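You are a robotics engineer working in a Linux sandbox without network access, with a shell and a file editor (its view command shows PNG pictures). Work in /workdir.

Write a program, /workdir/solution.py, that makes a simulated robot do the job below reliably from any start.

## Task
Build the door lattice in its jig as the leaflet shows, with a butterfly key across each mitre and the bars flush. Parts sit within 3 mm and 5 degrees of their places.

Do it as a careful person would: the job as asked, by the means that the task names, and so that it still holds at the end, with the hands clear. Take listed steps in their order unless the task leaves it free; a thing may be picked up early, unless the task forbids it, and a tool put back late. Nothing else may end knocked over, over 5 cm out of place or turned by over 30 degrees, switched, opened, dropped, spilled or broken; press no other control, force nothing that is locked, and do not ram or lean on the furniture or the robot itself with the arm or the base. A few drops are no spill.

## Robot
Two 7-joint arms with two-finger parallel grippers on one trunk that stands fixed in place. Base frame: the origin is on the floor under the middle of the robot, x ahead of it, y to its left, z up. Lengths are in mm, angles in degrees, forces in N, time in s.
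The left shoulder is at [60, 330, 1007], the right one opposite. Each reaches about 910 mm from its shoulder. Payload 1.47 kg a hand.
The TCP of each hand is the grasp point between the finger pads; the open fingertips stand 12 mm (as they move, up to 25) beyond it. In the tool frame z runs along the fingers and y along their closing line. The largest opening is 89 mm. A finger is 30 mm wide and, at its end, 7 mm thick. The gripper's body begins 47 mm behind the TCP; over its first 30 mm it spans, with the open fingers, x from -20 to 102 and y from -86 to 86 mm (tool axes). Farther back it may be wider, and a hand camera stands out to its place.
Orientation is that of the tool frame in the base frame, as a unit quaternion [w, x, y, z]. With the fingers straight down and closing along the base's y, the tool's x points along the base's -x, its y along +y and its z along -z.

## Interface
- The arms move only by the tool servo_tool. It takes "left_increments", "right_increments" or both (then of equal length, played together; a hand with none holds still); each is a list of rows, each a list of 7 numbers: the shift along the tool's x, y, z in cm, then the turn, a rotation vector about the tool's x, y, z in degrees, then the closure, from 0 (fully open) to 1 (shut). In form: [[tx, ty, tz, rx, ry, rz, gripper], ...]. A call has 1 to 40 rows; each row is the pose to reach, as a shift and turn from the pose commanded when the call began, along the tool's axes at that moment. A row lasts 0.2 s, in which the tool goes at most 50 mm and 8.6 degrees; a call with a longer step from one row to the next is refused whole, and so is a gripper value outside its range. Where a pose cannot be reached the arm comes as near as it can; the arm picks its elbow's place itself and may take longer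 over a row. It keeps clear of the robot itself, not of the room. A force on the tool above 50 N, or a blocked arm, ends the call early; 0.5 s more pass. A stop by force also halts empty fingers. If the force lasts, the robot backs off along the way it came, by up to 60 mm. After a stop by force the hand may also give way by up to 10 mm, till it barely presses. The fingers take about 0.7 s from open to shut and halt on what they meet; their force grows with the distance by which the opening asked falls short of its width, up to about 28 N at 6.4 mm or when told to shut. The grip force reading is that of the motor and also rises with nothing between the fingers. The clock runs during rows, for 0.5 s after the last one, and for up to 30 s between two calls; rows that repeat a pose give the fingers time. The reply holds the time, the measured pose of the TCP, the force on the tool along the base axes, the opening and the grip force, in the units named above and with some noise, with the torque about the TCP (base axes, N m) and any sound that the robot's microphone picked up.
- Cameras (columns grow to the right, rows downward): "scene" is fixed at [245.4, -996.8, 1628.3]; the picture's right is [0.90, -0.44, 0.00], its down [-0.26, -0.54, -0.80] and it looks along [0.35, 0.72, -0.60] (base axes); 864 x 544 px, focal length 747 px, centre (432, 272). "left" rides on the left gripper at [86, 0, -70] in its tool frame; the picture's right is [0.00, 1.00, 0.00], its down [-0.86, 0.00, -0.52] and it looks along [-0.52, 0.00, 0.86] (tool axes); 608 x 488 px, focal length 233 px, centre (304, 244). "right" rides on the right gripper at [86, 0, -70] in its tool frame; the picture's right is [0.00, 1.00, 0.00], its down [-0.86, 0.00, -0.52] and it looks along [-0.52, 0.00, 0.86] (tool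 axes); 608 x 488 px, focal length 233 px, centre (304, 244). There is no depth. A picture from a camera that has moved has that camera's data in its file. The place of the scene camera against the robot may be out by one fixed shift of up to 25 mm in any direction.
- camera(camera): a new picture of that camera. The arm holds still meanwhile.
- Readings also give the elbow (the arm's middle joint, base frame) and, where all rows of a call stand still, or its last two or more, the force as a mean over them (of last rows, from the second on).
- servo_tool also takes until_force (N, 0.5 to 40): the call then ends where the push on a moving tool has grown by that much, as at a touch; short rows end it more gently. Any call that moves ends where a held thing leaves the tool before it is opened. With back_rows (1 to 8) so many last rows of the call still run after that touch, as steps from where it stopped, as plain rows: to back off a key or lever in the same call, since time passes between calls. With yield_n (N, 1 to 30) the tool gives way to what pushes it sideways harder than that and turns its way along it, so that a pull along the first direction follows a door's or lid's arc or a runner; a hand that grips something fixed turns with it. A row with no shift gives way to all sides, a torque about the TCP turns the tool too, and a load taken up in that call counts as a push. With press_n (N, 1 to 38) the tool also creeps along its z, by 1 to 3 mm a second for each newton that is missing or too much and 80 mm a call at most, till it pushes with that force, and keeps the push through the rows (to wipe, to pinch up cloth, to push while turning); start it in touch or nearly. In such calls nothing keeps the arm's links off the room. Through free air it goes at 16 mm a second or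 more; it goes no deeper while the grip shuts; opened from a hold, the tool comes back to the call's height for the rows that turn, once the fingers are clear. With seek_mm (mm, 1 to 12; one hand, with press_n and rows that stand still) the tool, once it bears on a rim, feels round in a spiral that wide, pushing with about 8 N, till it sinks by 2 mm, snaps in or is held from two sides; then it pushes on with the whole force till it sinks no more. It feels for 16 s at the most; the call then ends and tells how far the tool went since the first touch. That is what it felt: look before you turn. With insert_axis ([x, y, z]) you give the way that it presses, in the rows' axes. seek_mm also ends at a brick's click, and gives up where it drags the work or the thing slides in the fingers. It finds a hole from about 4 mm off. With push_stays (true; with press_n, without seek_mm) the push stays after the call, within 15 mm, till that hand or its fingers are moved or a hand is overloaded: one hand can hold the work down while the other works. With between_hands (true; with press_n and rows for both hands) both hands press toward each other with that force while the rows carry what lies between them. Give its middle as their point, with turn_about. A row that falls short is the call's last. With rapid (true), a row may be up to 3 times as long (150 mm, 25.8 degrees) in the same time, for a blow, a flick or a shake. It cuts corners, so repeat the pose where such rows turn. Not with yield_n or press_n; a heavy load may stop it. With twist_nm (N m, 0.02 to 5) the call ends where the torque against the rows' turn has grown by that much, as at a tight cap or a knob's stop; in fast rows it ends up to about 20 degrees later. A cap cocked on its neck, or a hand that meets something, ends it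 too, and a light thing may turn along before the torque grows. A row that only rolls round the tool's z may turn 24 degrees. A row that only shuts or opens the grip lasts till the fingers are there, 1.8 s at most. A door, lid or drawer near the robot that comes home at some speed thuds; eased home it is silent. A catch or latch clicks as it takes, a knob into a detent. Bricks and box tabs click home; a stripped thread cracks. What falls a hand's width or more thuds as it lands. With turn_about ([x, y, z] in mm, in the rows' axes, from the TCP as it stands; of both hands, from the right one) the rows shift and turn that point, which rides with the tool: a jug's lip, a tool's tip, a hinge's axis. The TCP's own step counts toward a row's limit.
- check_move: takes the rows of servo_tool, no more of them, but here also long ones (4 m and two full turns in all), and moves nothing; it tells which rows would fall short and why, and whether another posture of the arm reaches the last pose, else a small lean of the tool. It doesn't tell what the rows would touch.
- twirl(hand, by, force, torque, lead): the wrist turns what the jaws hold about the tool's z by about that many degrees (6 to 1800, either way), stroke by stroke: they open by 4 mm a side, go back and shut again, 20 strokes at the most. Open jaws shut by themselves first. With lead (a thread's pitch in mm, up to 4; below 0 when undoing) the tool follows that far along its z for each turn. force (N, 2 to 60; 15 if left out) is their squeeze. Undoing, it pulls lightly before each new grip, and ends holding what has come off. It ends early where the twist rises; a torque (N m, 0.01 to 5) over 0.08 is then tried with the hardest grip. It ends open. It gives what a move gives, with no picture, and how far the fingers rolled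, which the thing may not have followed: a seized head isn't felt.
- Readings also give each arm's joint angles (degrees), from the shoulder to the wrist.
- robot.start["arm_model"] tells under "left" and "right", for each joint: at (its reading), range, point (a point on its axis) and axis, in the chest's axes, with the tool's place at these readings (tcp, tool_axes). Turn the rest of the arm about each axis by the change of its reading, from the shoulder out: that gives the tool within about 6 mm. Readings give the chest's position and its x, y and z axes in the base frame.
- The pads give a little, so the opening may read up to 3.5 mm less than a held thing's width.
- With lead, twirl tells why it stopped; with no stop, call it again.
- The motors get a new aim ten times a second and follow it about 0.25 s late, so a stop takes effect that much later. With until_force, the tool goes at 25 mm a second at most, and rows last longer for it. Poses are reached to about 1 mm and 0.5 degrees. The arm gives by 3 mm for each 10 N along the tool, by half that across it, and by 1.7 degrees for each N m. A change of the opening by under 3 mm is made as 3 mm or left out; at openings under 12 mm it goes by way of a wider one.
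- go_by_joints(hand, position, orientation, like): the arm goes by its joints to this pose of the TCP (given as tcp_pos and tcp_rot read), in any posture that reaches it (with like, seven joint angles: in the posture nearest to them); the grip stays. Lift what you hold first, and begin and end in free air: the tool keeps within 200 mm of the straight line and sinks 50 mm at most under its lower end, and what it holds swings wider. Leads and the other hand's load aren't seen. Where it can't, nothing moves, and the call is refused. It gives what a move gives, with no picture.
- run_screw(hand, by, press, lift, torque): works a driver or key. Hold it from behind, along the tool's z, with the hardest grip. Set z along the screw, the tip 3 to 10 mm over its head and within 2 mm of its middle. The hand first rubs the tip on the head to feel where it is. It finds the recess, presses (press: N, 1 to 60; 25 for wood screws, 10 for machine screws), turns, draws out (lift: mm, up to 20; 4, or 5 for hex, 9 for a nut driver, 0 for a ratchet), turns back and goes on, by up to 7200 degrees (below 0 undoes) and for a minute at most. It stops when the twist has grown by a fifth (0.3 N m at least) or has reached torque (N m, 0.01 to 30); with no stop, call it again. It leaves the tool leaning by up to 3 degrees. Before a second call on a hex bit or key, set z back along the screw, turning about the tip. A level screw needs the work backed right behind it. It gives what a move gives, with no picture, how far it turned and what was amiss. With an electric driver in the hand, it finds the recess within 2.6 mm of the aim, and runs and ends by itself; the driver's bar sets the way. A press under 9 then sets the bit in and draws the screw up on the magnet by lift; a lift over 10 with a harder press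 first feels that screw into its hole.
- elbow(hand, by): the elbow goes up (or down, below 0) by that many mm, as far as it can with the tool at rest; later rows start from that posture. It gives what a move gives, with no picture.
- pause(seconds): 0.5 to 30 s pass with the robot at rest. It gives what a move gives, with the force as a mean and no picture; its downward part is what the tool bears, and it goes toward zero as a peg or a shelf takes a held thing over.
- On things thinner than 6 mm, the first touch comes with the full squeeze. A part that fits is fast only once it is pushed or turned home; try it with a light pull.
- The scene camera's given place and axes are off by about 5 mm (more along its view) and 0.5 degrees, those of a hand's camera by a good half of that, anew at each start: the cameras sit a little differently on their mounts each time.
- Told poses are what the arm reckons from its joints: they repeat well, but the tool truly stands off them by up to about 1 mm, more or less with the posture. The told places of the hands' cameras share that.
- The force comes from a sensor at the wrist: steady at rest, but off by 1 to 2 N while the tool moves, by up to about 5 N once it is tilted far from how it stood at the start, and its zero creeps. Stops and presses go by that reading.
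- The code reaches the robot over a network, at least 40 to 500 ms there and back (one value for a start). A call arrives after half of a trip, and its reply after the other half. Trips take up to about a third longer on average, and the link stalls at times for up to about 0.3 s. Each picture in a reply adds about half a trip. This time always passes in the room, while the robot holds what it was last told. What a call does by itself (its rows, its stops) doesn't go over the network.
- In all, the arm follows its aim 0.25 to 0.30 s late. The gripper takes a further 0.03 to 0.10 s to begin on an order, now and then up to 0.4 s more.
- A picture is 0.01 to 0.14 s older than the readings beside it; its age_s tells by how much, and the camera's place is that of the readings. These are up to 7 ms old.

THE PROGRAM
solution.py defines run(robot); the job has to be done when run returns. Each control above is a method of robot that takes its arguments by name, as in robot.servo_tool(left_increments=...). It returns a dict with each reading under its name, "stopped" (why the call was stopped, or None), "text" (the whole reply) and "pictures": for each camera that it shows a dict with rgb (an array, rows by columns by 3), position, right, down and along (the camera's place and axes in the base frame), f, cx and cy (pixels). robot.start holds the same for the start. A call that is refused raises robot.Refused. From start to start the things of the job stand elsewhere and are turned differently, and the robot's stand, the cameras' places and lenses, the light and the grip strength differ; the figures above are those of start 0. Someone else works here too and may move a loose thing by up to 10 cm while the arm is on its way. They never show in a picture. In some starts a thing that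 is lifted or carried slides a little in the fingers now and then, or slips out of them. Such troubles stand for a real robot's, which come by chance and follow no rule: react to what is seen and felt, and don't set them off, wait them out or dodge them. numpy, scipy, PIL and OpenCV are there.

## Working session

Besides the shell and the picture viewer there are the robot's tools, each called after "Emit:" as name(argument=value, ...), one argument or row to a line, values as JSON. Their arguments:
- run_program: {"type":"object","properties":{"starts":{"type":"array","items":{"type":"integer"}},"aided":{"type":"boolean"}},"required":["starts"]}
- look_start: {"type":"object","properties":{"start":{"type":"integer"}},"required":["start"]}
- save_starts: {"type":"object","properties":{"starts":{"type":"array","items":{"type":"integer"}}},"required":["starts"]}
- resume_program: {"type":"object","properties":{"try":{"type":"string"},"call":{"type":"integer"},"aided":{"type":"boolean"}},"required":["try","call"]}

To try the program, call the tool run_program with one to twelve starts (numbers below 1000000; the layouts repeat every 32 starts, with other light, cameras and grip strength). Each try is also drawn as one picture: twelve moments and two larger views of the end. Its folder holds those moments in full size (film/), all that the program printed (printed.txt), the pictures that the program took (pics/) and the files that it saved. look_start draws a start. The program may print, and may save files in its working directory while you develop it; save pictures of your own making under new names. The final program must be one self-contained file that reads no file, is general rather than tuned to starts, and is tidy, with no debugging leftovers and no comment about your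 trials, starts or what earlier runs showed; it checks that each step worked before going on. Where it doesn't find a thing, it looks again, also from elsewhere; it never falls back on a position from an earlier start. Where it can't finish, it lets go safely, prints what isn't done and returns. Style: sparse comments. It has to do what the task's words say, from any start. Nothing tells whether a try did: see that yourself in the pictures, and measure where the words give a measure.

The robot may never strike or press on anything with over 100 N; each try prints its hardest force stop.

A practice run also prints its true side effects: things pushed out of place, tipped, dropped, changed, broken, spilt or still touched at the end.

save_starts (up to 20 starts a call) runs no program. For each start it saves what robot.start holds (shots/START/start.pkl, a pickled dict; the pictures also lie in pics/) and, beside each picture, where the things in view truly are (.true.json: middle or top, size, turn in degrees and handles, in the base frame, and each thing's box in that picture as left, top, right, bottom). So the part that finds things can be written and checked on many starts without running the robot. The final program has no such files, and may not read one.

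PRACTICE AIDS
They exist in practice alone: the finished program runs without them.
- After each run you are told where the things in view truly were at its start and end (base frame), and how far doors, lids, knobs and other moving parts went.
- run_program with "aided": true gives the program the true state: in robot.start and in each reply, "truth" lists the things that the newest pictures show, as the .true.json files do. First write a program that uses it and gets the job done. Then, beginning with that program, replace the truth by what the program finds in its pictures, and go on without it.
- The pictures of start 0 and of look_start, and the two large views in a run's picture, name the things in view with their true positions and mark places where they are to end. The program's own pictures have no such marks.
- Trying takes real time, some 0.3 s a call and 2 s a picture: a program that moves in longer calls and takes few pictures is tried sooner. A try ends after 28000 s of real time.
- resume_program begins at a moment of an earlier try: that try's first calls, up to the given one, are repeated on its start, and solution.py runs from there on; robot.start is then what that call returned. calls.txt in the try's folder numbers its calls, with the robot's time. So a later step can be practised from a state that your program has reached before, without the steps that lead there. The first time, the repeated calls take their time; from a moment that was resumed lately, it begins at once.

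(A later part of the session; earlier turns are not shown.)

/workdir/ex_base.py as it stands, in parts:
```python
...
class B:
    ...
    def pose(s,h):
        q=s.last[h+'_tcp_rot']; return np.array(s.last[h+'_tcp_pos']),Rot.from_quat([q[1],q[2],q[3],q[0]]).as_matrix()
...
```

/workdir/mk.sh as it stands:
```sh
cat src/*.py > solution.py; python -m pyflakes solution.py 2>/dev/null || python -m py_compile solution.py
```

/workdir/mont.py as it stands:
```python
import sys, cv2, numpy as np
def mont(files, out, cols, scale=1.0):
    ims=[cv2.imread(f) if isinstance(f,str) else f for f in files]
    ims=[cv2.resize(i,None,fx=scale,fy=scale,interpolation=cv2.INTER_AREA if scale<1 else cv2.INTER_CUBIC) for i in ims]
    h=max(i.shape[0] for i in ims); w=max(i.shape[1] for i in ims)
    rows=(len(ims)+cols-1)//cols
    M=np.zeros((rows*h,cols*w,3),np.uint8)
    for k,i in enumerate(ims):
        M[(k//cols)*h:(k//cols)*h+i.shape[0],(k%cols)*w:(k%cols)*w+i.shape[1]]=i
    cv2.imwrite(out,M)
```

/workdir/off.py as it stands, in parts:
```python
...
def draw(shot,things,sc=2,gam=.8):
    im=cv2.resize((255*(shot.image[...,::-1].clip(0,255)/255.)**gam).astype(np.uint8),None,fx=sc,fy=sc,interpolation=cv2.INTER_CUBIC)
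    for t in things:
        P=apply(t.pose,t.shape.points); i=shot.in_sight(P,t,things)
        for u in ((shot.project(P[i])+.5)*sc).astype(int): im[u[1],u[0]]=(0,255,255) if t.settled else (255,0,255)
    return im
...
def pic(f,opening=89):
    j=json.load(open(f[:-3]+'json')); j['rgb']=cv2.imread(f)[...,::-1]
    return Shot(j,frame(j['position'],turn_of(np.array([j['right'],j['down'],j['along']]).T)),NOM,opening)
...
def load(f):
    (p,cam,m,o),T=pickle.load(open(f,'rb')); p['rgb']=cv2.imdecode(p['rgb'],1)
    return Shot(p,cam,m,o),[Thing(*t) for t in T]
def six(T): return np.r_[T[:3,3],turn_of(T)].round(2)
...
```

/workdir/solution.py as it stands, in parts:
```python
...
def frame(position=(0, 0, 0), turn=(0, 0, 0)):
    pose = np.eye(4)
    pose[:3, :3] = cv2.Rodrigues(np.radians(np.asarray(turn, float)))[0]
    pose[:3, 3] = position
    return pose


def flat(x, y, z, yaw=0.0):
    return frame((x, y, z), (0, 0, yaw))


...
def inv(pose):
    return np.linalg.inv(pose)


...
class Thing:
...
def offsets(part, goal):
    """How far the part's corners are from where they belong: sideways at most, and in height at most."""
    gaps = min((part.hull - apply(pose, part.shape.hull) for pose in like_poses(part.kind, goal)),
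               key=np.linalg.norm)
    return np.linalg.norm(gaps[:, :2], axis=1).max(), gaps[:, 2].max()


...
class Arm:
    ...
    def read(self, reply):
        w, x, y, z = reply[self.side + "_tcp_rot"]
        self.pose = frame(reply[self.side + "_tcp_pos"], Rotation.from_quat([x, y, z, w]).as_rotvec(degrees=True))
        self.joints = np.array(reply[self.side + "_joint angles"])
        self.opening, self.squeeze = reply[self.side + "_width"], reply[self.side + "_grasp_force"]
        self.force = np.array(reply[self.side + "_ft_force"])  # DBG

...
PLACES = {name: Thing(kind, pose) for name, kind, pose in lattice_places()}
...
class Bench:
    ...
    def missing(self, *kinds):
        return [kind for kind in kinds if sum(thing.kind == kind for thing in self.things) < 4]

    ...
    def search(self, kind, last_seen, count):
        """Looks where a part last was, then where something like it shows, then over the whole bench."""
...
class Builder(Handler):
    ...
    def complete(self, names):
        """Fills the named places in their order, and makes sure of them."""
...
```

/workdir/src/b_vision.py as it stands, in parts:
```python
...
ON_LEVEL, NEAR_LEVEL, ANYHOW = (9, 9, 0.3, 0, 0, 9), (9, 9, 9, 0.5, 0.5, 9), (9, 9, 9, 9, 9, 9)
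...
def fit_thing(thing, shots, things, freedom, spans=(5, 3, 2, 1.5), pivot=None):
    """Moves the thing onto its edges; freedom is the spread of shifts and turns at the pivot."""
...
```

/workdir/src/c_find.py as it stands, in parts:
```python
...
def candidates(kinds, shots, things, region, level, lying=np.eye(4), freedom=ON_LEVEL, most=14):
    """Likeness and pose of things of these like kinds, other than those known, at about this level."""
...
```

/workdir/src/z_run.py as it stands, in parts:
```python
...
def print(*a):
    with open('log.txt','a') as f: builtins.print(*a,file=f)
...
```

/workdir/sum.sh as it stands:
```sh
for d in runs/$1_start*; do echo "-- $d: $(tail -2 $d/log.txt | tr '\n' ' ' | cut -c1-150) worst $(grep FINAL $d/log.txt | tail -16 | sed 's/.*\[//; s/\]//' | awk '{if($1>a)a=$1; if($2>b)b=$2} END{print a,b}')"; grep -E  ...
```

```bash
cd /workdir; sed -i 's/TROUBLE|WIDE|/TROUBLE|/; s/STOP|SOUND/SOUND/' sum.sh; sh sum.sh 032 110 12; grep -n "" runs/031_start109/calls.txt | sed -n '428,433p' | cut -c1-120; grep -n "" runs/031_start107/calls.txt | sed -n '385,390p' | cut -c1-120
```

```text
-- runs/032_start107: The lattice is built. END 513 876.1  worst 0.93 0.53
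-- runs/032_start109: The lattice is built. END 562 901.5  worst 1.41 0.97
100 TROUBLE the rail slipped out of the fingers
115 anyhow rail 0.96 [562.46  79.65 747.44   1.11  -1.23 -90.01]
439 TROUBLE the upper bar slipped out of the fingers
453 anyhow upper bar 1.0 [ 686.66 -115.52  753.26   -0.02  128.52  125.95]
-- runs/032_start116: The lattice is built. END 621 1013.1  worst 1.29 0.89
85 anyhow upper bar 1.0 [ 747.06 -304.53  742.75    0.69    0.06   -0.49]
368 TROUBLE the fingers didn't get round the lower bar
378 anyhow lower bar 1.0 [789.41  85.07 759.2    3.95  -5.21  88.51]
-- runs/032_start117: The lattice is built. END 497 806.3  worst 1.24 0.29
-- runs/032_start118: The lattice is built. END 570 920.3  worst 1.28 0.45
136 TROUBLE the fingers didn't get round the rail
-- runs/032_start119: The lattice is built. END 517 971.6  worst 1.24 1.
-- runs/032_start120: The lattice is built. END 667 1107.1  worst 1.35 0.51
97 TROUBLE the rail slipped out of the fingers
142 TROUBLE the rail slipped out of the fingers
156 anyhow rail 0.99 [653.18 157.05 756.16  12.02 121.09 121.41]
-- runs/032_start121: The lattice is built. END 549 789.7  worst 1.22 0.48
135 TROUBLE the rail isn't where it was
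264 TROUBLE the key has slid in the fingers
-- runs/032_start122: The lattice is built. END 546 799.4  worst 1.14 0.92
148 TROUBLE the rail isn't where it was
-- runs/032_start123: The lattice is built. END 520 747.5  worst 1.31 1.05
-- runs/032_start124: The lattice is built. END 552 769.3  worst 0.98 0.87
141 TROUBLE the fingers didn't get round the rail
-- runs/032_start125: The lattice is built. END 553 753.4  worst 0.94 0.51
428:428 696.2 s camera
429:429 697.9 s servo_tool
430:430 698.0 s camera
431:431 701.0 s go_by_joints
432:432 701.1 s camera
433:433 702.6 s servo_tool
385:385 641.2 s go_by_joints
386:386 642.6 s go_by_joints
387:387 642.9 s camera
388:388 662.0 s go_by_joints
389:389 663.6 s go_by_joints
390:390 665.7 s go_by_joints
```

```bash
cd /workdir; ls tmp/*.py *.sh; grep -n "^mount\|^.\{0,5\}mount" runs/031_start109/log.txt; sed -n '/^8[0-9] /p' runs/032_start116/log.txt | cut -c1-130; sed -n '/##### lower bar 1/,/##### lower bar 2/p' runs/032_start116/log.txt | cut -c1-170
```

```text
mk.sh
par.sh
sum.sh
tmp/e.py
tmp/probe.py
tmp/q.py
tmp/zz_inject.py
2:mount 7 [-0.99  1.82 -4.44 -0.33  0.27  0.16 -2.83 -0.5   1.17 -0.08] rms [0.74 0.22 0.81 0.53 1.21 0.26]
3:mount 7 [-0.17  3.08 -0.    0.2  -0.14  0.31  0.18 -0.23 -0.18 -0.09] rms [0.95 0.56 0.52 0.61 1.11 0.35]
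85 tour
85 found rail 1.0 [702.28 558.35 738.73   0.     0.    -4.55]
85 found rail 0.99 [724.   339.46 738.76  -0.     0.    -0.42]
85 found rail 1.0 [731.94 437.97 738.75  -0.    -0.   164.69]
85 found rail 1.0 [ 721.84  278.82  738.81   -0.     -0.   -175.78]
85 found upper bar 1.0 [ 744.43 -240.86  743.65    0.      0.     -0.47]
85 found upper bar 1.0 [ 744.6  -272.44  743.68    0.     -0.     -0.46]
85 found upper bar 1.0 [ 747.24 -337.24  743.74    0.     -0.     -0.53]
85 found lower bar 0.99 [ 744.64 -208.71  743.6    -0.     -0.     -0.48]
85 found lower bar 0.99 [ 744.85 -144.87  743.69    0.      0.     -0.46]
85 found lower bar 0.99 [ 745.38 -112.77  743.63   -0.      0.     -0.42]
85 found lower bar 1.0 [744.82 -80.82 738.63  -0.     0.     3.85]
85 found key 1.0 [550.8   20.63 738.71   0.     0.    -8.52]
85 found key 1.0 [ 560.72 -294.9   738.71    0.      0.    -59.31]
85 found key 1.0 [ 586.36 -113.98  738.7     0.      0.     80.28]
85 found key 1.0 [ 539.18 -125.36  738.71    0.      0.     21.32]
85 anyhow upper bar 1.0 [ 747.06 -304.53  742.75    0.69    0.06   -0.49]
85 ##### near rail
85 == rail left (array([-10.9,   0. ,   5. ]), 0, 20, 32, array([0., 0., 0.])) 45 1.9 [724.   339.46 738.76  -0.     0.    -0.42] 
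298 ##### lower bar 1
298 == lower bar left (array([46. , -2. , 10.3]), 90, 35, 30.9, array([0., 0., 0.])) 33.3 9.2 [ 744.82  -80.82  738.63   -0.     -0.   -176.15] [787.82  79.95 750.7   -0.
308 seen 1.0 [ 0.48 -0.19 -0.01 -0.    0.    0.1 ] drift [ 0.44 -0.1  -0.11] 64.8
310 seen 1.0 [ 0.06 -0.19 -0.1   0.    0.   -0.04] drift [ 0.48  0.06 -0.29] 32.8
314 shot
314 held 0.93 slip [ 0.39  0.5   0.    0.   -0.   -0.14] w 31.1
319 shot
319 held 0.95 slip [ 0.33 -0.02 -0.    0.   -0.    0.08] w 31.1
321 shot
321 held 0.99 slip [-0.04 -0.19 -0.    0.   -0.   -0.13] w 31.1
323    caught 16.96 [-0.06 -0.31] [ 0.8 -1.2  1.7]
325    caught 4.36 [ 0.04 -0.71] [ 0.6 -2.4  3.2]
327   insert 4.36 [ 0.38  0.3   4.66  0.18  0.36 -0.16] [-0.2 -2.   3.1]
329 shot
329 held 0.71 slip [ 1.43 -0.65 -0.    0.   -0.    0.98] w 31.7
331    caught 4.08 [ 0.38 -0.61] [ 0.3 -0.9  2.8]
333   insert 3.98 [-0.72 -0.01  4.12  0.16  0.17  0.26] [-2.8  0.3 10.7]
335 shot
335 held 0.81 slip [-0.4  -0.57  0.    0.01 -0.    0.79] w 31.7
337    caught 4.59 [-0.12 -0.77] [-0.2 -0.9  2.6]
339   insert 3.99 [-1.04 -0.44  4.34  0.18  0.44  0.19] [ 0.7 -0.1  2.6]
341 shot
341 held 0.58 slip [-0.06 -0.23  0.    0.   -0.    0.31] w 31.7
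343    caught 4.42 [ 0.75 -0.47] [ 0.9 -0.5  2. ]
345   insert 4.32 [ 1.8  -0.91  4.06 -0.2  -0.33 -0.09] [-0.6 -1.4  2.9]
347 shot
347 held 0.74 slip [-0.16 -0.55  0.    0.    0.    0.73] w 31.7
349    caught 3.81 [0.55 1.58] [ 0.5 -0.1  2.1]
351   insert 4.31 [-1.46  0.57  4.29  0.07 -0.02  0.03] [ 0.4 -0.9  2.1]
352 loosen 0.6 1.9 4.2
354 loosen 0.6 2.4 10.9
356 loosen 0.6 2.2 2.5
358 loosen 1.3 1.6 0.2
358   open 31.1 32.4 [ 0.  -1.1  3.3]
362 measured 0.67
362 OFFSETS 4.8 17.95 [-1.99 -0.83  8.15 -1.36 -5.67 -1.05]
362 == lower bar left (array([ 0. , -2. , 10.3]), 90, 35, 42.9, array([0., 0., 0.])) 45.3 4.6 [788.64  77.95 758.85   5.55   3.37 -91.4 ] [787.82  79.95 750.7   -0.    -0
365 seen 0.68 [ 2.11  0.08  0.2  -0.    0.    0.  ] drift [ 0.27 -0.26  0.16] 64.4
367 seen 0.74 [ 0.16 -0.   -0.06 -0.    0.    0.01] drift [ 0.26 -0.25  0.14] 45.5
368 short [ 4.82 -0.16 -5.74 -0.04  0.41  0.07] 45.5
368 TROUBLE the fingers didn't get round the lower bar
378 inspect [788.66  75.68 753.7 ]
378 anyhow lower bar 1.0 [789.41  85.07 759.2    3.95  -5.21  88.51]
390 inspect [721.82  80.44 753.7 ]
390 FINAL near rail 0.98 [0.48 0.12]
390 FINAL right rail 0.97 [ 0.57 -0.02]
390 FINAL far rail 0.93 [0.34 0.06]
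390 FINAL left rail 0.98 [0.66 0.22]
390 FINAL far left key 1.0 [0.8  0.02]
390 FINAL far right key 1.0 [ 0.75 -0.01]
390 FINAL near left key 0.97 [0.5  0.28]
390 FINAL near right key 1.0 [ 0.57 -0.21]
390 OFFSETS 5.72 18.56 [ 5.13 -1.56  8.49 -0.78 -5.85 -0.97]
390 == lower bar left (array([ 0. , -2. , 10.3]), 90, 25, 42.9, array([0., 0., 0.])) 45.3 5.0 [789.41  85.07 759.2    5.24   3.97 -91.31] [787.82  79.95 750.7   -0.    -0
395 seen 1.0 [-0.08 -0.37 -0.    0.   -0.   -0.04] drift [ 0.58 -0.3   0.12] 64.4
397 seen 1.0 [ 0.11 -0.   -0.01 -0.    0.    0.01] drift [ 0.63 -0.42  0.29] 45.5
401 shot
401 held 0.94 slip [-0.18 -0.1  -0.02 -0.01  0.    0.06] w 43.2
403 shot
403 held 0.96 slip [-0.05 -0.    0.    0.   -0.    0.01] w 43.2
405 shot
405 held 0.98 slip [ 0.02  0.01  0.    0.    0.   -0.02] w 43.2
407    caught -0.95 [ 0.17 -0.42] [-0.7 -0.2  4.5]
407   insert -0.95 [ 0.16  0.14 -0.95 -0.04  0.38 -0.02] [-0.7 -0.2  4.5]
408 loosen 0.0 1.9 10.6
410 loosen 0.0 2.4 4.9
412 loosen 0.0 2.2 2.6
414 loosen 0.0 1.6 12.9
416 loosen 2.9 2.7 0.2
418 loosen 0.0 1.1 8.5
420 loosen 2.0 1.9 0.1
420   open 43.2 45.2 [ 0.  -0.3  3.7]
424 measured 1.0
424 OFFSETS 0.27 -0.01 [ 0.14  0.15 -0.13  0.16  0.07 -0.04]
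424 ##### lower bar 2
```

```bash
cd /workdir; cat > res.py <<'E'
# usage: python res.py RUN START CALL x y kind  (appends a resume harness to solution.py)
import sys,pickle,re
r,n,c,x,y,kind=sys.argv[1:]; d=f'runs/{r}_start{n}/'
T=pickle.load(open(d+f'm{int(c):04d}.pkl','rb'))[1]
M=[list(map(float,m.split())) for m in re.findall(r'mount \d+ \[(.*?)\]',open(d+'log.txt').read())]
open('solution.py','a').write(f'''

def survey(self):
    self.things=[Thing(k,np.array(p),s) for k,p,s in {[(k,p.tolist(),s) for k,p,s in T]}]
    self.jig,self.rack=self.things[:2]; R,L={M[0]},{M[-1]}
    for a,v in zip(self.arms,(L,R)): a.mount_error=frame(v[:3],v[3:6]); a.closure=round(max(0,1-a.opening/89),2)
    self.arms[0].bias=self.jig.pose@flat(*L[6:])@inv(self.jig.pose)
    for name,p in PLACES.items():
        for t in self.things:
            if t.settled and t.kind==p.kind and offsets(t,self.jig.pose@p.pose)[0]<3: self.placed[name]=t
    if self.missing({kind!r}): self.search({kind!r},Thing({kind!r},flat({x},{y},750)),1)
Builder.survey=survey
def build(self):
    self.survey()
    for count in range(len(self.placed)//4*4+4, len(PLACES) + 1, 4): self.complete(list(PLACES)[:count])
Builder.build=build
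''')
E
sh mk.sh; python res.py 031 109 448 696 -148 'lower bar'
```

```text
(no output)
```

Emit:
resume_program(
  try="031_start109",
  call=430,
)

```text
start 109: the program ran to its end; ended at 1077 s after 219 calls; force stops 0; side effects: none; picture: runs/033_start109/film.png
truly, at the start (base frame, mm): 
truly, at the end (base frame, mm): mitred side middle [671.0, 189.0, 759.0], turned -180.0 degrees; butterfly key middle [562.0, 189.0, 770.0], turned 46.0 degrees; mitred side middle [780.0, 79.0, 759.0], turned 90.0 degrees; butterfly key middle [562.0, -30.0, 770.0], turned -45.0 degrees; mitred side middle [671.0, -29.0, 759.0], turned 0.0 degrees; butterfly key middle [780.0, 189.0, 770.0], turned -45.0 degrees; mitred side middle [562.0, 79.0, 759.0], turned -90.0 degrees; butterfly key middle [780.0, -30.0, 770.0], turned -135.0 degrees; lattice bar middle [737.0, 79.0, 761.0], turned -90.0 degrees; lattice bar middle [605.0, 79.0, 761.0], turned 90.0 degrees; lattice bar middle [645.0, 79.0, 761.0], turned -90.0 degrees; lattice bar middle [697.0, 79.0, 761.0], turned 90.0 degrees; lattice bar middle [671.0, 146.0, 761.0], turned 0.0 degrees; lattice bar middle [672.0, 13.0, 761.0], turned 0.0 degrees; lattice bar middle [672.0, 53.0, 761.0], turned 0.0 degrees; lattice bar middle [671.0, 106.0, 761.0], turned 0.0 degrees
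```

```bash
cd /workdir; head -36 runs/033_start109/log.txt | cut -c1-170; sh mk.sh; python res.py 031 107 387 644 -214 'lower bar'
```

```text
11 inspect [ 696.   -148.    754.84]
11 anyhow lower bar 1.0 [ 696.35 -140.79  747.65   58.27   -0.06    0.  ]
11 ##### lower bar 4
11 == lower bar left (array([ 0. ,  1. , 11.6]), 90, 106, 42.9, array([0., 0., 0.])) 45.3 113.0 [ 696.35 -140.79  747.65    0.1    87.63 -157.23] [476.36   5.05 743.84 -6
21 seen 0.99 [-0.04 -0.13  0.03  0.    0.06 -0.04] drift [ 0.33 -0.39 -0.2 ] 64.8
23 seen 0.94 [ 0.07 -0.14  0.08 -0.   -0.1   0.06] drift [ 0.35 -0.51 -0.49] 44.8
27 shot
27 held 0.85 slip [ 0.14 -0.06 -0.11 -0.    0.11 -0.07] w 43.2
32 shot
32 held 0.99 slip [-0.06  0.   -0.23  0.    0.02  0.  ] w 43.2
34 loosen 0.0 1.9 6.9
36 loosen 2.0 2.4 0.1
36   open 43.2 45.2 [ 0.1  0.6 -0.1]
37 == lower bar right (array([53.3,  0. ,  1.8]), 180, 20, np.float64(17.799999999999997), array([-90.,  -0.,  -0.])) 30.799999999999997 8.9 [476.36   5.05 743.84 -69.28 
45 seen 1.0 [-0.42 -0.12 -0.24  0.    0.11 -0.  ] drift [-0.06 -0.04  0.41] 64.8
47 seen 1.0 [-0.04 -0.32 -0.17  0.   -0.    0.  ] drift [-0.58 -0.05  0.35] 30.8
51 shot
51 held 1.0 slip [-0.51  0.   -0.05 -0.    0.36  0.  ] w 18.0
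57 offered 0.78 [ 0.21  0.35  0.52  0.01 -0.09  0.1 ]
59 passed 8.0 [-0.1 -0.7 -0.5]
68 shot
68 held 1.0 slip [ 0.09  0.3  -0.   -0.   -0.   -0.04] w 8.0
70   open 8.0 12.5 [ 0.2  0.4 -0.2]
71 == lower bar left (array([-12. ,   0. ,   6.8]), 0, 20, 8, array([0., 0., 0.])) 21 1.9 [485.32 -94.95 739.84  -0.    -0.   -90.  ] [604.38  80.01 751.84  -0.    -0.   
74 seen 1.0 [ 0.22  0.02 -0.11 -0.   -0.    0.09] drift [ 0.12 -0.2   0.26] 64.8
76 seen 0.97 [ 0.3  -0.18 -0.12 -0.    0.   -0.01] drift [ 0.55 -0.45 -0.07] 21.2
80 shot
80 held 0.9 slip [-0.73 -0.23 -0.   -0.    0.    0.21] w 8.0
82 shot
82 held 0.77 slip [ 0.15 -0.04 -1.27 -0.   -0.    0.04] w 8.0
82   WIDE 1.0 [ 0.15 -0.04 -1.27 -0.   -0.    0.04]
84 shot
84 held 1.0 slip [-0.09  0.1   0.    0.   -0.   -0.06] w 8.0
86    caught -1.07 [0.17 0.29] [-1.3  1.   3.4]
86   insert -1.07 [-0.3   0.21 -1.07  0.05  0.02  0.11] [-1.3  1.   3.4]
87   open 8.0 12.0 [-0.2  0.2 -0.2]
```

Emit:
resume_program(
  try="031_start107",
  call=387,
)

```text
start 107: the program ran to its end; ended at 1040 s after 211 calls; force stops 0; side effects: none; picture: runs/034_start107/film.png
truly, at the start (base frame, mm): 
truly, at the end (base frame, mm):
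```

```bash
cd /workdir; sh sum.sh 034; grep "==" runs/034_start107/log.txt | cut -c1-100 | head -4; for s in 118:136 124:141; do n=${s%:*}; c=${s#*:}; grep -B4 -A5 "^$c TROUBLE" runs/032_start$n/log.txt | cut -c1-150; done; sh mk.sh
```

```text
-- runs/034_start107: The lattice is built. END 211 1039.8  worst 1.68 1.06
15 anyhow lower bar 1.0 [ 644.07 -208.05  748.76   -0.02   88.29 -156.66]
15 == lower bar right (array([ 0. ,  1.5, 10.3]), 90, 92, 42.9, array([0., 0., 0.])) 45.3 111.3 [ 64
32 == lower bar left (array([-53.3,   0. ,   1.8]), 0, 20, np.float64(17.799999999999997), array([-9
66 == lower bar left (array([-12. ,   0. ,   6.8]), 0, 20, 8, array([0., 0., 0.])) 21 1.9 [449.51   
103 == upper bar right (array([-12. ,   0. ,   6.8]), 0, 20, 8, array([0., 0., 0.])) 16.6 1.8 [ 645.
130 == rail left (array([ 0. , 40.3,  4.3]), -90, 14, 43.3, array([0., 0., 0.])) 45.3 11.3 [661.95 398.24 740.    -0.     0.   174.22] [779.99  80.39 
133 seen 1.0 [-0.2  -0.01  0.02 -0.    0.   -0.01] drift [ 0.06 -0.03  0.11] 64.4
135 seen 1.0 [ 0.04 -0.2   0.07 -0.    0.    0.01] drift [ 0. -0.  0.] 45.5
136 short [ 2.33  0.1  -8.36 -0.1  -0.01 -0.08] 45.5
136 TROUBLE the fingers didn't get round the rail
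148 inspect [662.13 398.43 755.01]
148 found rail 1.0 [662.7  398.31 740.05  -0.     0.   174.36]
148 == rail left (array([ 0. , 39.7,  4.3]), -90, 18, 43.3, array([0., 0., 0.])) 45.3 11.5 [662.7  398.31 740.05  -0.     0.   174.36] [779.99  80.39 
154 seen 1.0 [-0.36 -0.08 -0.09 -0.    0.   -0.03] drift [ 0.04 -0.01  0.08] 64.7
156 seen 1.0 [ 0.23  0.02  0.18 -0.    0.   -0.  ] drift [-0.  0.  0.] 44.9
134 == rail left (array([ 0. , 38.2,  4.3]), -90, 26, 43.3, array([0., 0., 0.])) 45.3 13.3 [740.01 419.   739.02  -0.    -0.   179.42] [830.15  78.92 
138 seen 0.99 [-3.94 -0.17 -0.05 -0.    0.   -0.02] drift [0. 0. 0.] 64.5
140 seen 0.98 [-0.19  0.11  0.2  -0.    0.    0.02] drift [-0. -0.  0.] 45.5
141 short [ 1.04  0.57 -3.17 -0.24  0.24 -0.08] 45.5
141 TROUBLE the fingers didn't get round the rail
151 inspect [744.14 419.02 754.2 ]
151 found rail 0.98 [744.67 419.79 739.1    0.    -0.   179.64]
151 == rail left (array([ 0. , 39. ,  4.3]), -90, 22, 43.3, array([0., 0., 0.])) 45.3 13.4 [744.67 419.79 739.1    0.    -0.   179.64] [830.15  78.92 
157 seen 0.99 [-0.47  0.44 -0.01 -0.    0.   -0.14] drift [ 0.  0. -0.] 64.8
159 seen 0.96 [ 0.01 -0.22  0.2  -0.   -0.    0.03] drift [0. 0. 0.] 45.5
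```

Emit:
run_program(
  starts=[126,127,128,129,130,131,132,133,134,135,136,137],
)

```text
start 126: the program ran to its end; ended at 779 s after 523 calls; force stops 0; side effects: none; picture: runs/035_start126/film.png
truly, at the start (base frame, mm): 
truly, at the end (base frame, mm): mitred side middle [721.0, 139.0, 759.0], turned 180.0 degrees; butterfly key middle [830.0, 139.0, 770.0], turned -45.0 degrees; mitred side middle [612.0, 30.0, 759.0], turned -90.0 degrees; butterfly key middle [612.0, -79.0, 770.0], turned 135.0 degrees; mitred side middle [830.0, 29.0, 759.0], turned 90.0 degrees; butterfly key middle [830.0, -79.0, 770.0], turned -135.0 degrees; mitred side middle [721.0, -79.0, 759.0], turned 0.0 degrees; butterfly key middle [612.0, 139.0, 770.0], turned -135.0 degrees; lattice bar middle [787.0, 30.0, 761.0], turned -90.0 degrees; lattice bar middle [747.0, 30.0, 761.0], turned 90.0 degrees; lattice bar middle [655.0, 30.0, 761.0], turned 90.0 degrees; lattice bar middle [695.0, 30.0, 761.0], turned 90.0 degrees; lattice bar middle [721.0, -37.0, 761.0], turned 0.0 degrees; lattice bar middle [721.0, 4.0, 761.0], turned 0.0 degrees; lattice bar middle [721.0, 56.0, 761.0], turned 0.0 degrees; lattice bar middle [721.0, 96.0, 761.0], turned 0.0 degrees

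start 127: the program ran to its end; ended at 827 s after 517 calls; force stops 0; side effects: none; picture: runs/035_start127/film.png
truly, at the start (base frame, mm): 
truly, at the end (base frame, mm): mitred side middle [730.0, 80.0, 759.0], turned 90.0 degrees; butterfly key middle [730.0, 189.0, 770.0], turned -45.0 degrees; mitred side middle [621.0, 189.0, 759.0], turned 180.0 degrees; butterfly key middle [512.0, 189.0, 770.0], turned 45.0 degrees; mitred side middle [621.0, -29.0, 759.0], turned 0.0 degrees; butterfly key middle [512.0, -29.0, 770.0], turned 135.0 degrees; mitred side middle [512.0, 80.0, 759.0], turned -90.0 degrees; butterfly key middle [730.0, -29.0, 770.0], turned 44.0 degrees; lattice bar middle [647.0, 80.0, 761.0], turned 90.0 degrees; lattice bar middle [687.0, 80.0, 761.0], turned 90.0 degrees; lattice bar middle [555.0, 80.0, 761.0], turned 90.0 degrees; lattice bar middle [595.0, 80.0, 761.0], turned 90.0 degrees; lattice bar middle [622.0, 14.0, 761.0], turned 0.0 degrees; lattice bar middle [622.0, 54.0, 761.0], turned 0.0 degrees; lattice bar middle [621.0, 106.0, 761.0], turned 0.0 degrees; lattice bar middle [621.0, 146.0, 761.0], turned 0.0 degrees

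start 128: the program ran to its end; ended at 894 s after 537 calls; force stops 0; side effects: none; picture: runs/035_start128/film.png
truly, at the start (base frame, mm): 
truly, at the end (base frame, mm): mitred side middle [721.0, 189.0, 759.0], turned 180.0 degrees; butterfly key middle [831.0, 189.0, 770.0], turned -45.0 degrees; mitred side middle [721.0, -29.0, 759.0], turned 0.0 degrees; butterfly key middle [831.0, -30.0, 770.0], turned 45.0 degrees; mitred side middle [830.0, 79.0, 759.0], turned 90.0 degrees; butterfly key middle [612.0, 189.0, 770.0], turned -135.0 degrees; mitred side middle [612.0, 79.0, 759.0], turned -90.0 degrees; butterfly key middle [612.0, -29.0, 770.0], turned -45.0 degrees; lattice bar middle [748.0, 79.0, 761.0], turned -90.0 degrees; lattice bar middle [788.0, 79.0, 761.0], turned -90.0 degrees; lattice bar middle [696.0, 79.0, 761.0], turned 90.0 degrees; lattice bar middle [656.0, 79.0, 761.0], turned 90.0 degrees; lattice bar middle [722.0, 146.0, 761.0], turned 0.0 degrees; lattice bar middle [722.0, 106.0, 761.0], turned 0.0 degrees; lattice bar middle [722.0, 13.0, 761.0], turned 0.0 degrees; lattice bar middle [722.0, 54.0, 761.0], turned 0.0 degrees

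start 129: the program ran to its end; ended at 930 s after 517 calls; force stops 0; side effects: none; picture: runs/035_start129/film.png
truly, at the start (base frame, mm): 
truly, at the end (base frame, mm): mitred side middle [671.0, 139.0, 759.0], turned 180.0 degrees; butterfly key middle [780.0, 139.0, 770.0], turned -45.0 degrees; mitred side middle [562.0, 30.0, 759.0], turned -90.0 degrees; butterfly key middle [562.0, -79.0, 770.0], turned -45.0 degrees; mitred side middle [780.0, 30.0, 759.0], turned 90.0 degrees; butterfly key middle [780.0, -79.0, 770.0], turned -135.0 degrees; mitred side middle [671.0, -79.0, 759.0], turned 0.0 degrees; butterfly key middle [562.0, 139.0, 770.0], turned -135.0 degrees; lattice bar middle [605.0, 30.0, 761.0], turned 90.0 degrees; lattice bar middle [645.0, 30.0, 761.0], turned 90.0 degrees; lattice bar middle [697.0, 30.0, 761.0], turned 90.0 degrees; lattice bar middle [737.0, 30.0, 761.0], turned 90.0 degrees; lattice bar middle [671.0, 56.0, 761.0], turned 0.0 degrees; lattice bar middle [671.0, 96.0, 761.0], turned 0.0 degrees; lattice bar middle [671.0, 4.0, 761.0], turned 0.0 degrees; lattice bar middle [672.0, -36.0, 761.0], turned 0.0 degrees

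start 130: the program ran to its end; ended at 849 s after 575 calls; force stops 0; side effects: none; picture: runs/035_start130/film.png
truly, at the start (base frame, mm): 
truly, at the end (base frame, mm): mitred side middle [621.0, 239.0, 759.0], turned 180.0 degrees; butterfly key middle [730.0, 21.0, 770.0], turned 45.0 degrees; mitred side middle [512.0, 130.0, 759.0], turned -90.0 degrees; butterfly key middle [730.0, 239.0, 770.0], turned -45.0 degrees; mitred side middle [730.0, 130.0, 759.0], turned 90.0 degrees; butterfly key middle [511.0, 21.0, 770.0], turned -45.0 degrees; mitred side middle [621.0, 21.0, 759.0], turned 0.0 degrees; butterfly key middle [512.0, 239.0, 770.0], turned -135.0 degrees; lattice bar middle [687.0, 130.0, 761.0], turned -90.0 degrees; lattice bar middle [647.0, 130.0, 761.0], turned -90.0 degrees; lattice bar middle [555.0, 130.0, 761.0], turned 90.0 degrees; lattice bar middle [595.0, 130.0, 761.0], turned 90.0 degrees; lattice bar middle [621.0, 64.0, 761.0], turned 0.0 degrees; lattice bar middle [621.0, 104.0, 761.0], turned 0.0 degrees; lattice bar middle [621.0, 156.0, 761.0], turned 0.0 degrees; lattice bar middle [621.0, 196.0, 761.0], turned 0.0 degrees

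start 131: the program ran to its end; ended at 919 s after 519 calls; force stops 0; side effects: none; picture: runs/035_start131/film.png
truly, at the start (base frame, mm): 
truly, at the end (base frame, mm): mitred side middle [671.0, 139.0, 759.0], turned 180.0 degrees; butterfly key middle [780.0, -79.0, 770.0], turned -135.0 degrees; mitred side middle [562.0, 30.0, 759.0], turned -90.0 degrees; mitred side middle [780.0, 30.0, 759.0], turned 90.0 degrees; butterfly key middle [780.0, 139.0, 770.0], turned -45.0 degrees; mitred side middle [671.0, -79.0, 759.0], turned 0.0 degrees; butterfly key middle [562.0, -79.0, 770.0], turned -45.0 degrees; lattice bar middle [737.0, 30.0, 761.0], turned -90.0 degrees; lattice bar middle [605.0, 30.0, 761.0], turned 90.0 degrees; lattice bar middle [645.0, 30.0, 761.0], turned 90.0 degrees; lattice bar middle [697.0, 30.0, 761.0], turned 90.0 degrees; lattice bar middle [671.0, 56.0, 761.0], turned 0.0 degrees; lattice bar middle [671.0, 96.0, 761.0], turned 0.0 degrees; lattice bar middle [671.0, 4.0, 761.0], turned 0.0 degrees; lattice bar middle [671.0, -36.0, 761.0], turned 0.0 degrees; red door board middle [683.0, 670.0, 767.0], turned -90.0 degrees

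start 132: the program ran to its end; ended at 851 s after 513 calls; force stops 0; side effects: none; picture: runs/035_start132/film.png
truly, at the start (base frame, mm): 
truly, at the end (base frame, mm): mitred side middle [721.0, -79.0, 759.0], turned 0.0 degrees; butterfly key middle [830.0, 139.0, 770.0], turned -45.0 degrees; mitred side middle [612.0, 30.0, 759.0], turned -90.0 degrees; butterfly key middle [612.0, 139.0, 770.0], turned -135.0 degrees; mitred side middle [721.0, 139.0, 759.0], turned 180.0 degrees; butterfly key middle [831.0, -80.0, 770.0], turned -136.0 degrees; mitred side middle [830.0, 29.0, 759.0], turned 90.0 degrees; butterfly key middle [612.0, -80.0, 770.0], turned 135.0 degrees; lattice bar middle [787.0, 29.0, 761.0], turned -90.0 degrees; lattice bar middle [747.0, 29.0, 761.0], turned 90.0 degrees; lattice bar middle [655.0, 30.0, 761.0], turned 90.0 degrees; lattice bar middle [695.0, 30.0, 761.0], turned 90.0 degrees; lattice bar middle [722.0, -37.0, 761.0], turned 0.0 degrees; lattice bar middle [722.0, 56.0, 761.0], turned 0.0 degrees; lattice bar middle [722.0, 4.0, 761.0], turned 0.0 degrees; lattice bar middle [722.0, 96.0, 761.0], turned 0.0 degrees

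start 133: the program ran to its end; ended at 802 s after 540 calls; force stops 0; side effects: none; picture: runs/035_start133/film.png
truly, at the start (base frame, mm): 
truly, at the end (base frame, mm): mitred side middle [621.0, -129.0, 759.0], turned 0.0 degrees; butterfly key middle [512.0, 89.0, 770.0], turned 45.0 degrees; mitred side middle [512.0, -20.0, 759.0], turned -90.0 degrees; mitred side middle [730.0, -20.0, 759.0], turned 90.0 degrees; butterfly key middle [730.0, -129.0, 770.0], turned -135.0 degrees; mitred side middle [621.0, 89.0, 759.0], turned 180.0 degrees; butterfly key middle [730.0, 89.0, 770.0], turned -45.0 degrees; lattice bar middle [687.0, -20.0, 761.0], turned 90.0 degrees; lattice bar middle [555.0, -20.0, 761.0], turned 90.0 degrees; lattice bar middle [595.0, -20.0, 761.0], turned 90.0 degrees; lattice bar middle [647.0, -20.0, 761.0], turned 90.0 degrees; lattice bar middle [621.0, 46.0, 761.0], turned 0.0 degrees; lattice bar middle [621.0, 6.0, 761.0], turned 0.0 degrees; lattice bar middle [621.0, -46.0, 761.0], turned 0.0 degrees; lattice bar middle [621.0, -86.0, 761.0], turned 0.0 degrees; red door board middle [501.0, 620.0, 767.0], turned -90.0 degrees

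start 134: the program ran to its end; ended at 876 s after 595 calls; force stops 0; side effects: none; picture: runs/035_start134/film.png
truly, at the start (base frame, mm): 
truly, at the end (base frame, mm): mitred side middle [721.0, 39.0, 759.0], turned -180.0 degrees; butterfly key middle [831.0, 40.0, 770.0], turned 135.0 degrees; mitred side middle [721.0, -179.0, 759.0], turned 0.0 degrees; butterfly key middle [612.0, 40.0, 770.0], turned 45.0 degrees; mitred side middle [830.0, -70.0, 759.0], turned 90.0 degrees; butterfly key middle [830.0, -179.0, 770.0], turned 45.0 degrees; mitred side middle [612.0, -70.0, 759.0], turned -90.0 degrees; butterfly key middle [612.0, -179.0, 770.0], turned 135.0 degrees; lattice bar middle [787.0, -70.0, 761.0], turned -90.0 degrees; lattice bar middle [747.0, -70.0, 761.0], turned 90.0 degrees; lattice bar middle [696.0, -70.0, 761.0], turned 90.0 degrees; lattice bar middle [656.0, -70.0, 761.0], turned 90.0 degrees; lattice bar middle [722.0, -4.0, 761.0], turned 0.0 degrees; lattice bar middle [722.0, -44.0, 761.0], turned 0.0 degrees; lattice bar middle [722.0, -96.0, 761.0], turned 0.0 degrees; lattice bar middle [722.0, -136.0, 761.0], turned 0.0 degrees

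start 135: the program ran to its end; ended at 716 s after 495 calls; force stops 0; side effects: none; picture: runs/035_start135/film.png
truly, at the start (base frame, mm): 
truly, at the end (base frame, mm): mitred side middle [671.0, 89.0, 759.0], turned 180.0 degrees; butterfly key middle [562.0, 89.0, 770.0], turned 45.0 degrees; mitred side middle [671.0, -129.0, 759.0], turned 0.0 degrees; butterfly key middle [781.0, 89.0, 770.0], turned -45.0 degrees; mitred side middle [780.0, -20.0, 759.0], turned 90.0 degrees; butterfly key middle [780.0, -129.0, 770.0], turned 46.0 degrees; mitred side middle [562.0, -20.0, 759.0], turned -90.0 degrees; butterfly key middle [562.0, -129.0, 770.0], turned 135.0 degrees; lattice bar middle [605.0, -20.0, 761.0], turned -90.0 degrees; lattice bar middle [737.0, -20.0, 761.0], turned 90.0 degrees; lattice bar middle [645.0, -20.0, 761.0], turned 90.0 degrees; lattice bar middle [697.0, -20.0, 761.0], turned 90.0 degrees; lattice bar middle [671.0, 47.0, 761.0], turned 0.0 degrees; lattice bar middle [671.0, 6.0, 761.0], turned 0.0 degrees; lattice bar middle [671.0, -45.0, 761.0], turned 0.0 degrees; lattice bar middle [672.0, -86.0, 761.0], turned 0.0 degrees

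start 136: the program ran to its end; ended at 20 s after 12 calls; force stops 0; side effects: none; picture: runs/035_start136/film.png
truly, at the start (base frame, mm): 
truly, at the end (base frame, mm):

start 137: the program ran to its end; ended at 854 s after 509 calls; force stops 0; side effects: none; picture: runs/035_start137/film.png
truly, at the start (base frame, mm): 
truly, at the end (base frame, mm): mitred side middle [621.0, 189.0, 759.0], turned 180.0 degrees; butterfly key middle [731.0, 189.0, 770.0], turned -45.0 degrees; mitred side middle [512.0, 80.0, 759.0], turned -90.0 degrees; mitred side middle [730.0, 80.0, 759.0], turned 90.0 degrees; butterfly key middle [730.0, -29.0, 770.0], turned -135.0 degrees; mitred side middle [621.0, -29.0, 759.0], turned 0.0 degrees; butterfly key middle [512.0, -29.0, 770.0], turned 135.0 degrees; lattice bar middle [555.0, 80.0, 761.0], turned -90.0 degrees; lattice bar middle [687.0, 80.0, 761.0], turned -90.0 degrees; lattice bar middle [647.0, 80.0, 761.0], turned 90.0 degrees; lattice bar middle [621.0, 54.0, 761.0], turned 0.0 degrees; lattice bar middle [622.0, 106.0, 761.0], turned 0.0 degrees; lattice bar middle [622.0, 146.0, 761.0], turned 0.0 degrees; red door board middle [501.0, 720.0, 767.0], turned -90.0 degrees; red door board middle [545.0, 720.0, 767.0], turned -90.0 degrees; white door board middle [589.0, 720.0, 767.0], turned -90.0 degrees
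```

```bash
cd /workdir; sh sum.sh 035 110 12; cat runs/035_start136/log.txt | cut -c1-130; ls runs/035_start136/pics; python - <<'E'
from off import *
mont([cv2.imread(f) for f in sorted(glob.glob('runs/035_start136/pics/*.png'))][-6:],'tmp/a.png',3)
E
```

```text
-- runs/035_start126: The lattice is built. END 523 778.6  worst 1.11 0.59
-- runs/035_start127: The lattice is built. END 517 827.2  worst 1.41 0.48
114 TROUBLE the rail slipped out of the fingers
-- runs/035_start128: The lattice is built. END 537 894.0  worst 1.1 0.6
-- runs/035_start129: The lattice is built. END 517 929.8  worst 1.15 0.49
-- runs/035_start130: The lattice is built. END 575 848.9  worst 1.48 2.
22 refused [490.24  90.44 856.75] [ 96.   33.1 -46.1 132.   21.5 -14.2  18.9] [ 51.  21.  -6. 119. -86.  19. 1
174 TROUBLE the rail slipped out of the fingers
252 pressed -3.308451356886735
-- runs/035_start131: The lattice is built. END 519 918.6  worst 1.23 0.53
-- runs/035_start132: The lattice is built. END 513 850.8  worst 1. 0.48
-- runs/035_start133: The lattice is built. END 540 802.0  worst 1.26 0.44
139 TROUBLE the rail isn't where it was
238 pressed -3.481754255895453
-- runs/035_start134: The lattice is built. END 595 875.7  worst 1.1 0.61
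16 refused [ 577.52 -122.89  838.66] [  15.    17.6    6.1  124.    82.5   17.5 -107.1] [ -3.  24.  14. 139. -
192 TROUBLE the rail isn't where it was
214 TROUBLE the rail slipped out of the fingers
-- runs/035_start135: The lattice is built. END 495 716.0  worst 1.31 0.93
-- runs/035_start136: AttributeError: 'NoneType' object has no attribute 'pose'   worst  
-- runs/035_start137: The lattice is built. END 509 853.9  worst 1.51 1.18
3 jig 0.38509316770186336 [670.33  27.32 743.89  -0.57  -1.51 -90.58]
3 jig 0.15306122448979592 [822.41  34.68 738.52   0.58  -1.94   4.93]
3 jig 0.19047619047619047 [ 670.2  -142.96  745.55    0.87    1.49  -88.74]
3 jig 0.17452830188679244 [ 655.2  -288.32  747.62   -2.88   -1.89  -90.34]
4 jig 0.27884615384615385 [670.23  27.34 741.91   1.91  -0.55 -89.41]
4 jig 0.12269938650306748 [819.57  25.13 727.78   0.02  -0.22 -89.78]
4 jig 0.28837209302325584 [ 656.98 -131.3   747.33   -0.02   -0.83  -94.42]
4 jig 0.18831168831168832 [517.45  31.83 750.5    1.01  -1.78 -92.58]
7 jig 0.5253164556962026 [671.06  31.66 735.9    1.18  -0.65 -90.54]
7 jig 0.25728155339805825 [800.43  11.68 745.16  -0.58   1.24 -88.94]
7 jig 0.25149700598802394 [ 667.98 -142.68  747.38    0.98    2.04  -89.1 ]
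7 jig 0.2 [ 662.5  -301.06  739.25   -0.48   -2.44  -90.47]
8 jig 0.36875 [672.02  26.95 737.93   0.9   -1.68 -90.13]
8 jig 0.10975609756097561 [823.03  27.07 728.42  -0.77  -1.89 -89.86]
8 jig 0.2422360248447205 [ 664.25 -132.    739.27   -0.14   -1.84  -96.97]
8 jig 0.20725388601036265 [512.65  28.47 743.04  -1.22   0.74 -90.52]
11 jig 0.5315315315315315 [669.71  23.61 749.16  -1.4   -2.01 -90.24]
11 jig 0.27450980392156865 [ 671.65 -141.26  741.02    0.86    0.6   -89.78]
11 jig 0.36257309941520466 [879.38  44.   725.41   1.72   2.12   4.43]
11 jig 0.1796116504854369 [ 664.37 -298.18  742.41   -2.19   -0.59  -90.49]
12 jig 0.44214876033057854 [669.43  31.68 746.95   1.85  -0.15 -89.6 ]
12 jig 0.16489361702127658 [ 676.32 -114.8   754.75    0.83    0.1     6.1 ]
12 jig 0.09313725490196079 [822.8   23.12 738.57   1.03   0.32 -93.86]
12 jig 0.16058394160583941 [523.    19.13 737.69  -0.66  -0.05 -84.02]
Stopped: the jig wasn't found.
Traceback (most recent call last):
  File "solution.py", line 1857, in run
    try: real_run(Counted(robot)); print('END', Counted.n, Counted.clock)
         ~~~~~~~~^^^^^^^^^^^^^^^^
  File "solution.py", line 1823, in run
    builder.withdraw()
    ~~~~~~~~~~~~~~~~^^
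  File "solution.py", line 1814, in withdraw
    self.cross(arm, self.parking(arm, -60))
    ~~~~~~~~~~^^^^^^^^^^^^^^^^^^^^^^^^^^^^^
  File "solution.py", line 1307, in cross
    if min(leaflet_gap(self.jig, apply(pose, arm.outline())) for pose in arm.sweep(goal)[1:-1]) < 20:
       ~~~^^^^^^^^^^^^^^^^^^^^^^^^^^^^^^^^^^^^^^^^^^^^^^^^^^^^^^^^^^^^^^^^^^^^^^^^^^^^^^^^^^^^^
  File "solution.py", line 1307, in <genexpr>
    if min(leaflet_gap(self.jig, apply(pose, arm.outline())) for pose in arm.sweep(goal)[1:-1]) < 20:
           ~~~~~~~~~~~^^^^^^^^^^^^^^^^^^^^^^^^^^^^^^^^^^^^^^
  File "solution.py", line 1050, in leaflet_gap
    x, y, z = np.moveaxis(apply(inv(jig.pose), points), -1, 0)
                                    ^^^^^^^^
AttributeError: 'NoneType' object has no attribute 'pose'

000_left.json
000_left.png
000_right.json
000_right.png
000_scene.json
000_scene.png
004_right.json
004_right.png
005_left.json
005_left.png
008_right.json
008_right.png
009_left.json
009_left.png
013_right.json
013_right.png
014_left.json
014_left.png
```

View /workdir/tmp/a.png

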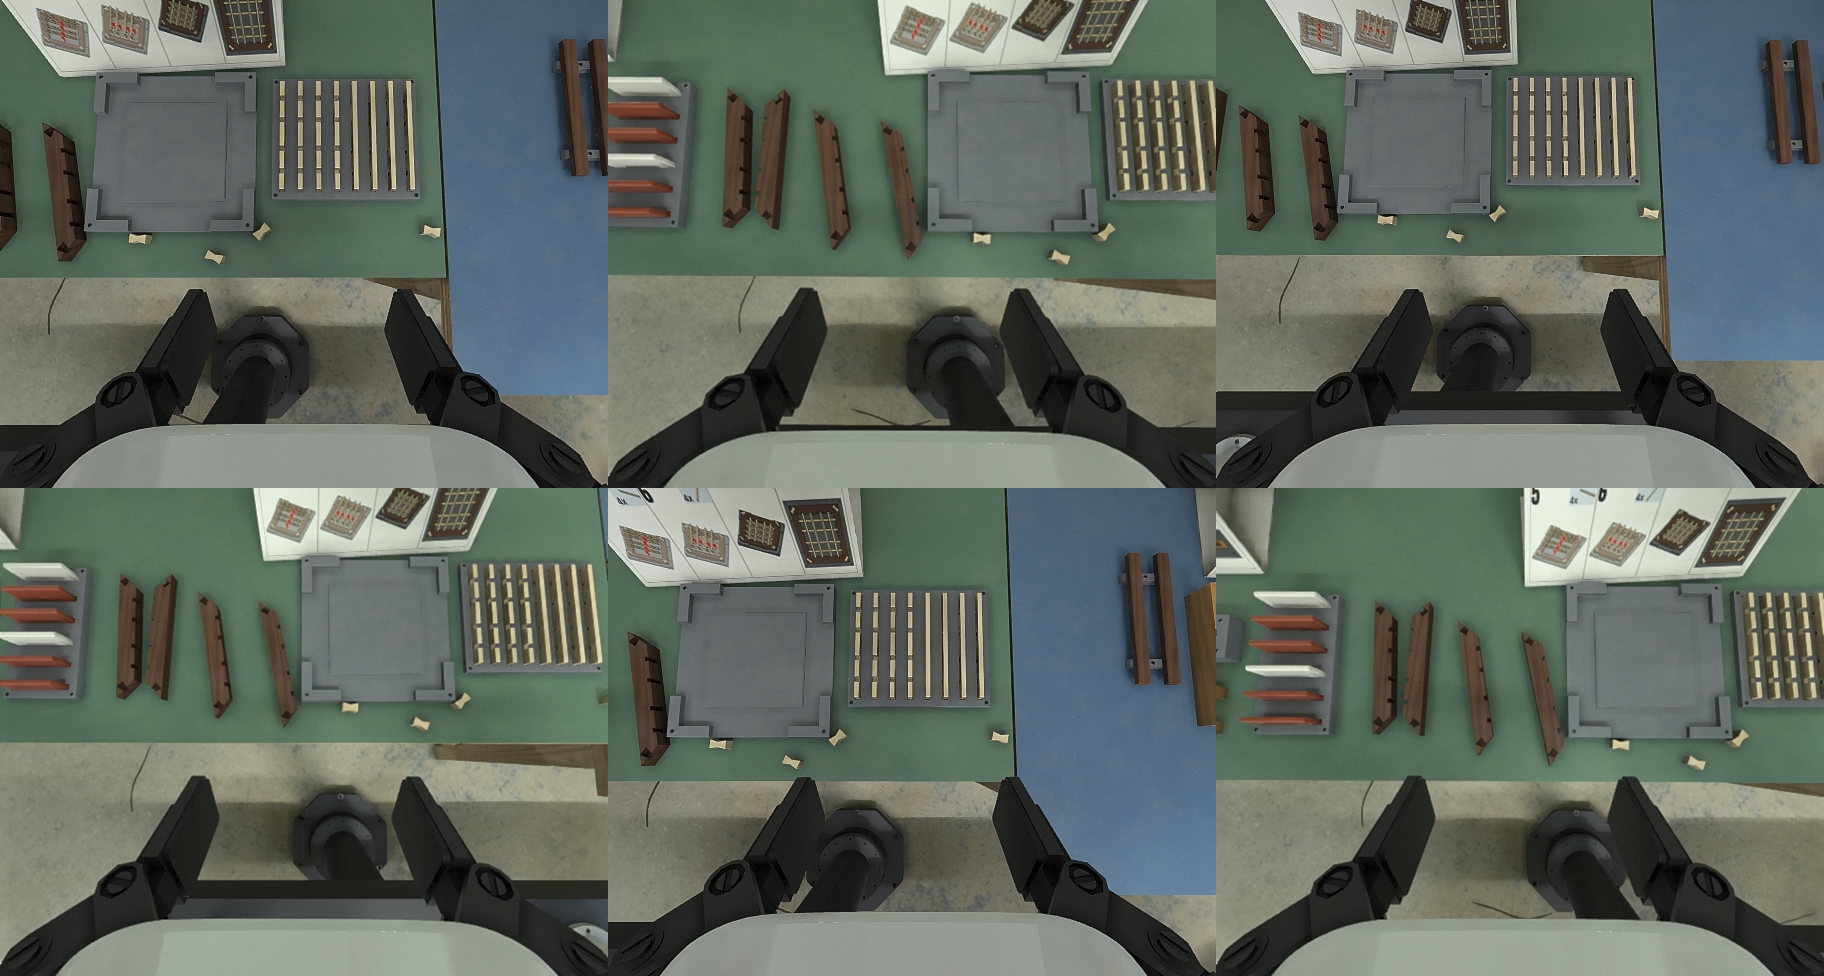

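```bash
cd /workdir; cat > t25.py <<'E'
from off import *
ims=[]
for f in sorted(glob.glob('runs/035_start136/pics/0*[1-9]_*.png'))[:6]:
    s=pic(f)
    sh,j=next(candidates(["jig"], [s], [], ((650, 0), (350, 500)), 740., freedom=NEAR_LEVEL, most=1)); print(f[-14:],s.focal,round(sh,2),six(j.pose))
    k=Thing('jig',flat(671,30,740)); q=fit_thing(k,[s],[],NEAR_LEVEL,(6,4,3,2,1.5)); print('   ',round(q,2),six(k.pose))
    if len(ims)<2: ims+=[draw(s,[j],4)[200:1050,250:1150],draw(s,[k],4)[200:1050,250:1150]]
mont(ims,'tmp/a.png',2)
E
python t25.py; for d in runs/0{29,30,31,32,35}_start*; do grep " jig " $d/log.txt | awk '{printf "%.2f ",$3}'; echo -n "| "; done
```

```text
/004_right.png 232.6 0.39 [670.33  27.32 743.89  -0.57  -1.51 -90.58]
    0.65 [670.39  26.63 744.44  -1.13  -0.75  -0.7 ]
s/005_left.png 232.6 0.28 [670.23  27.34 741.91   1.91  -0.55 -89.41]
    0.65 [669.42  27.91 744.23   1.62  -0.62   0.03]
/008_right.png 232.6 0.53 [671.06  31.66 735.9    1.18  -0.65 -90.54]
    0.66 [670.59  27.99 743.55  -1.19  -0.99  -0.73]
s/009_left.png 232.6 0.37 [672.02  26.95 737.93   0.9   -1.68 -90.13]
    0.98 [670.57  27.08 739.13   0.15  -0.17  -0.2 ]
/013_right.png 232.6 0.53 [669.71  23.61 749.16  -1.4   -2.01 -90.24]
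    0.63 [670.07  26.02 745.31  -1.52  -0.05  -0.  ]
s/014_left.png 232.6 0.44 [669.43  31.68 746.95   1.85  -0.15 -89.6 ]
    0.54 [668.96  31.81 747.57   1.45  -0.34  -0.02]
0.95 | 0.85 | 0.51 0.37 0.16 0.28 0.59 0.31 0.09 0.18 0.52 0.26 0.17 0.26 0.68 | 1.00 | 0.99 | 0.97 | 1.00 | 0.97 | 0.96 | 1.00 | 0.98 | 0.79 | 0.90 | 1.00 | 1.00 | 0.93 | 0.80 | 0.94 | 0.97 | 0.99 | 0.99 | 1.00 | 0.96 | 1.00 | 0.99 | 0.99 | 0.39 0.38 0.26 0.17 0.77 | 0.99 | 0.99 | 1.00 | 0.90 | 0.97 | 0.98 | 0.15 0.27 0.16 0.18 0.77 | 0.89 | 1.00 | 0.99 | 0.99 | 0.99 | 0.97 | 1.00 | 0.97 | 0.99 | 0.91 | 0.97 | 0.77 | 0.73 | 0.90 | 0.99 | 1.00 | 0.98 | 1.00 | 0.98 | 1.00 | 0.92 | 1.00 | 1.00 | 0.73 | 0.39 0.15 0.19 0.17 0.28 0.12 0.29 0.19 0.53 0.26 0.25 0.20 0.37 0.11 0.24 0.21 0.53 0.27 0.36 0.18 0.44 0.16 0.09 0.16 0.00 | 1.00 | 
```

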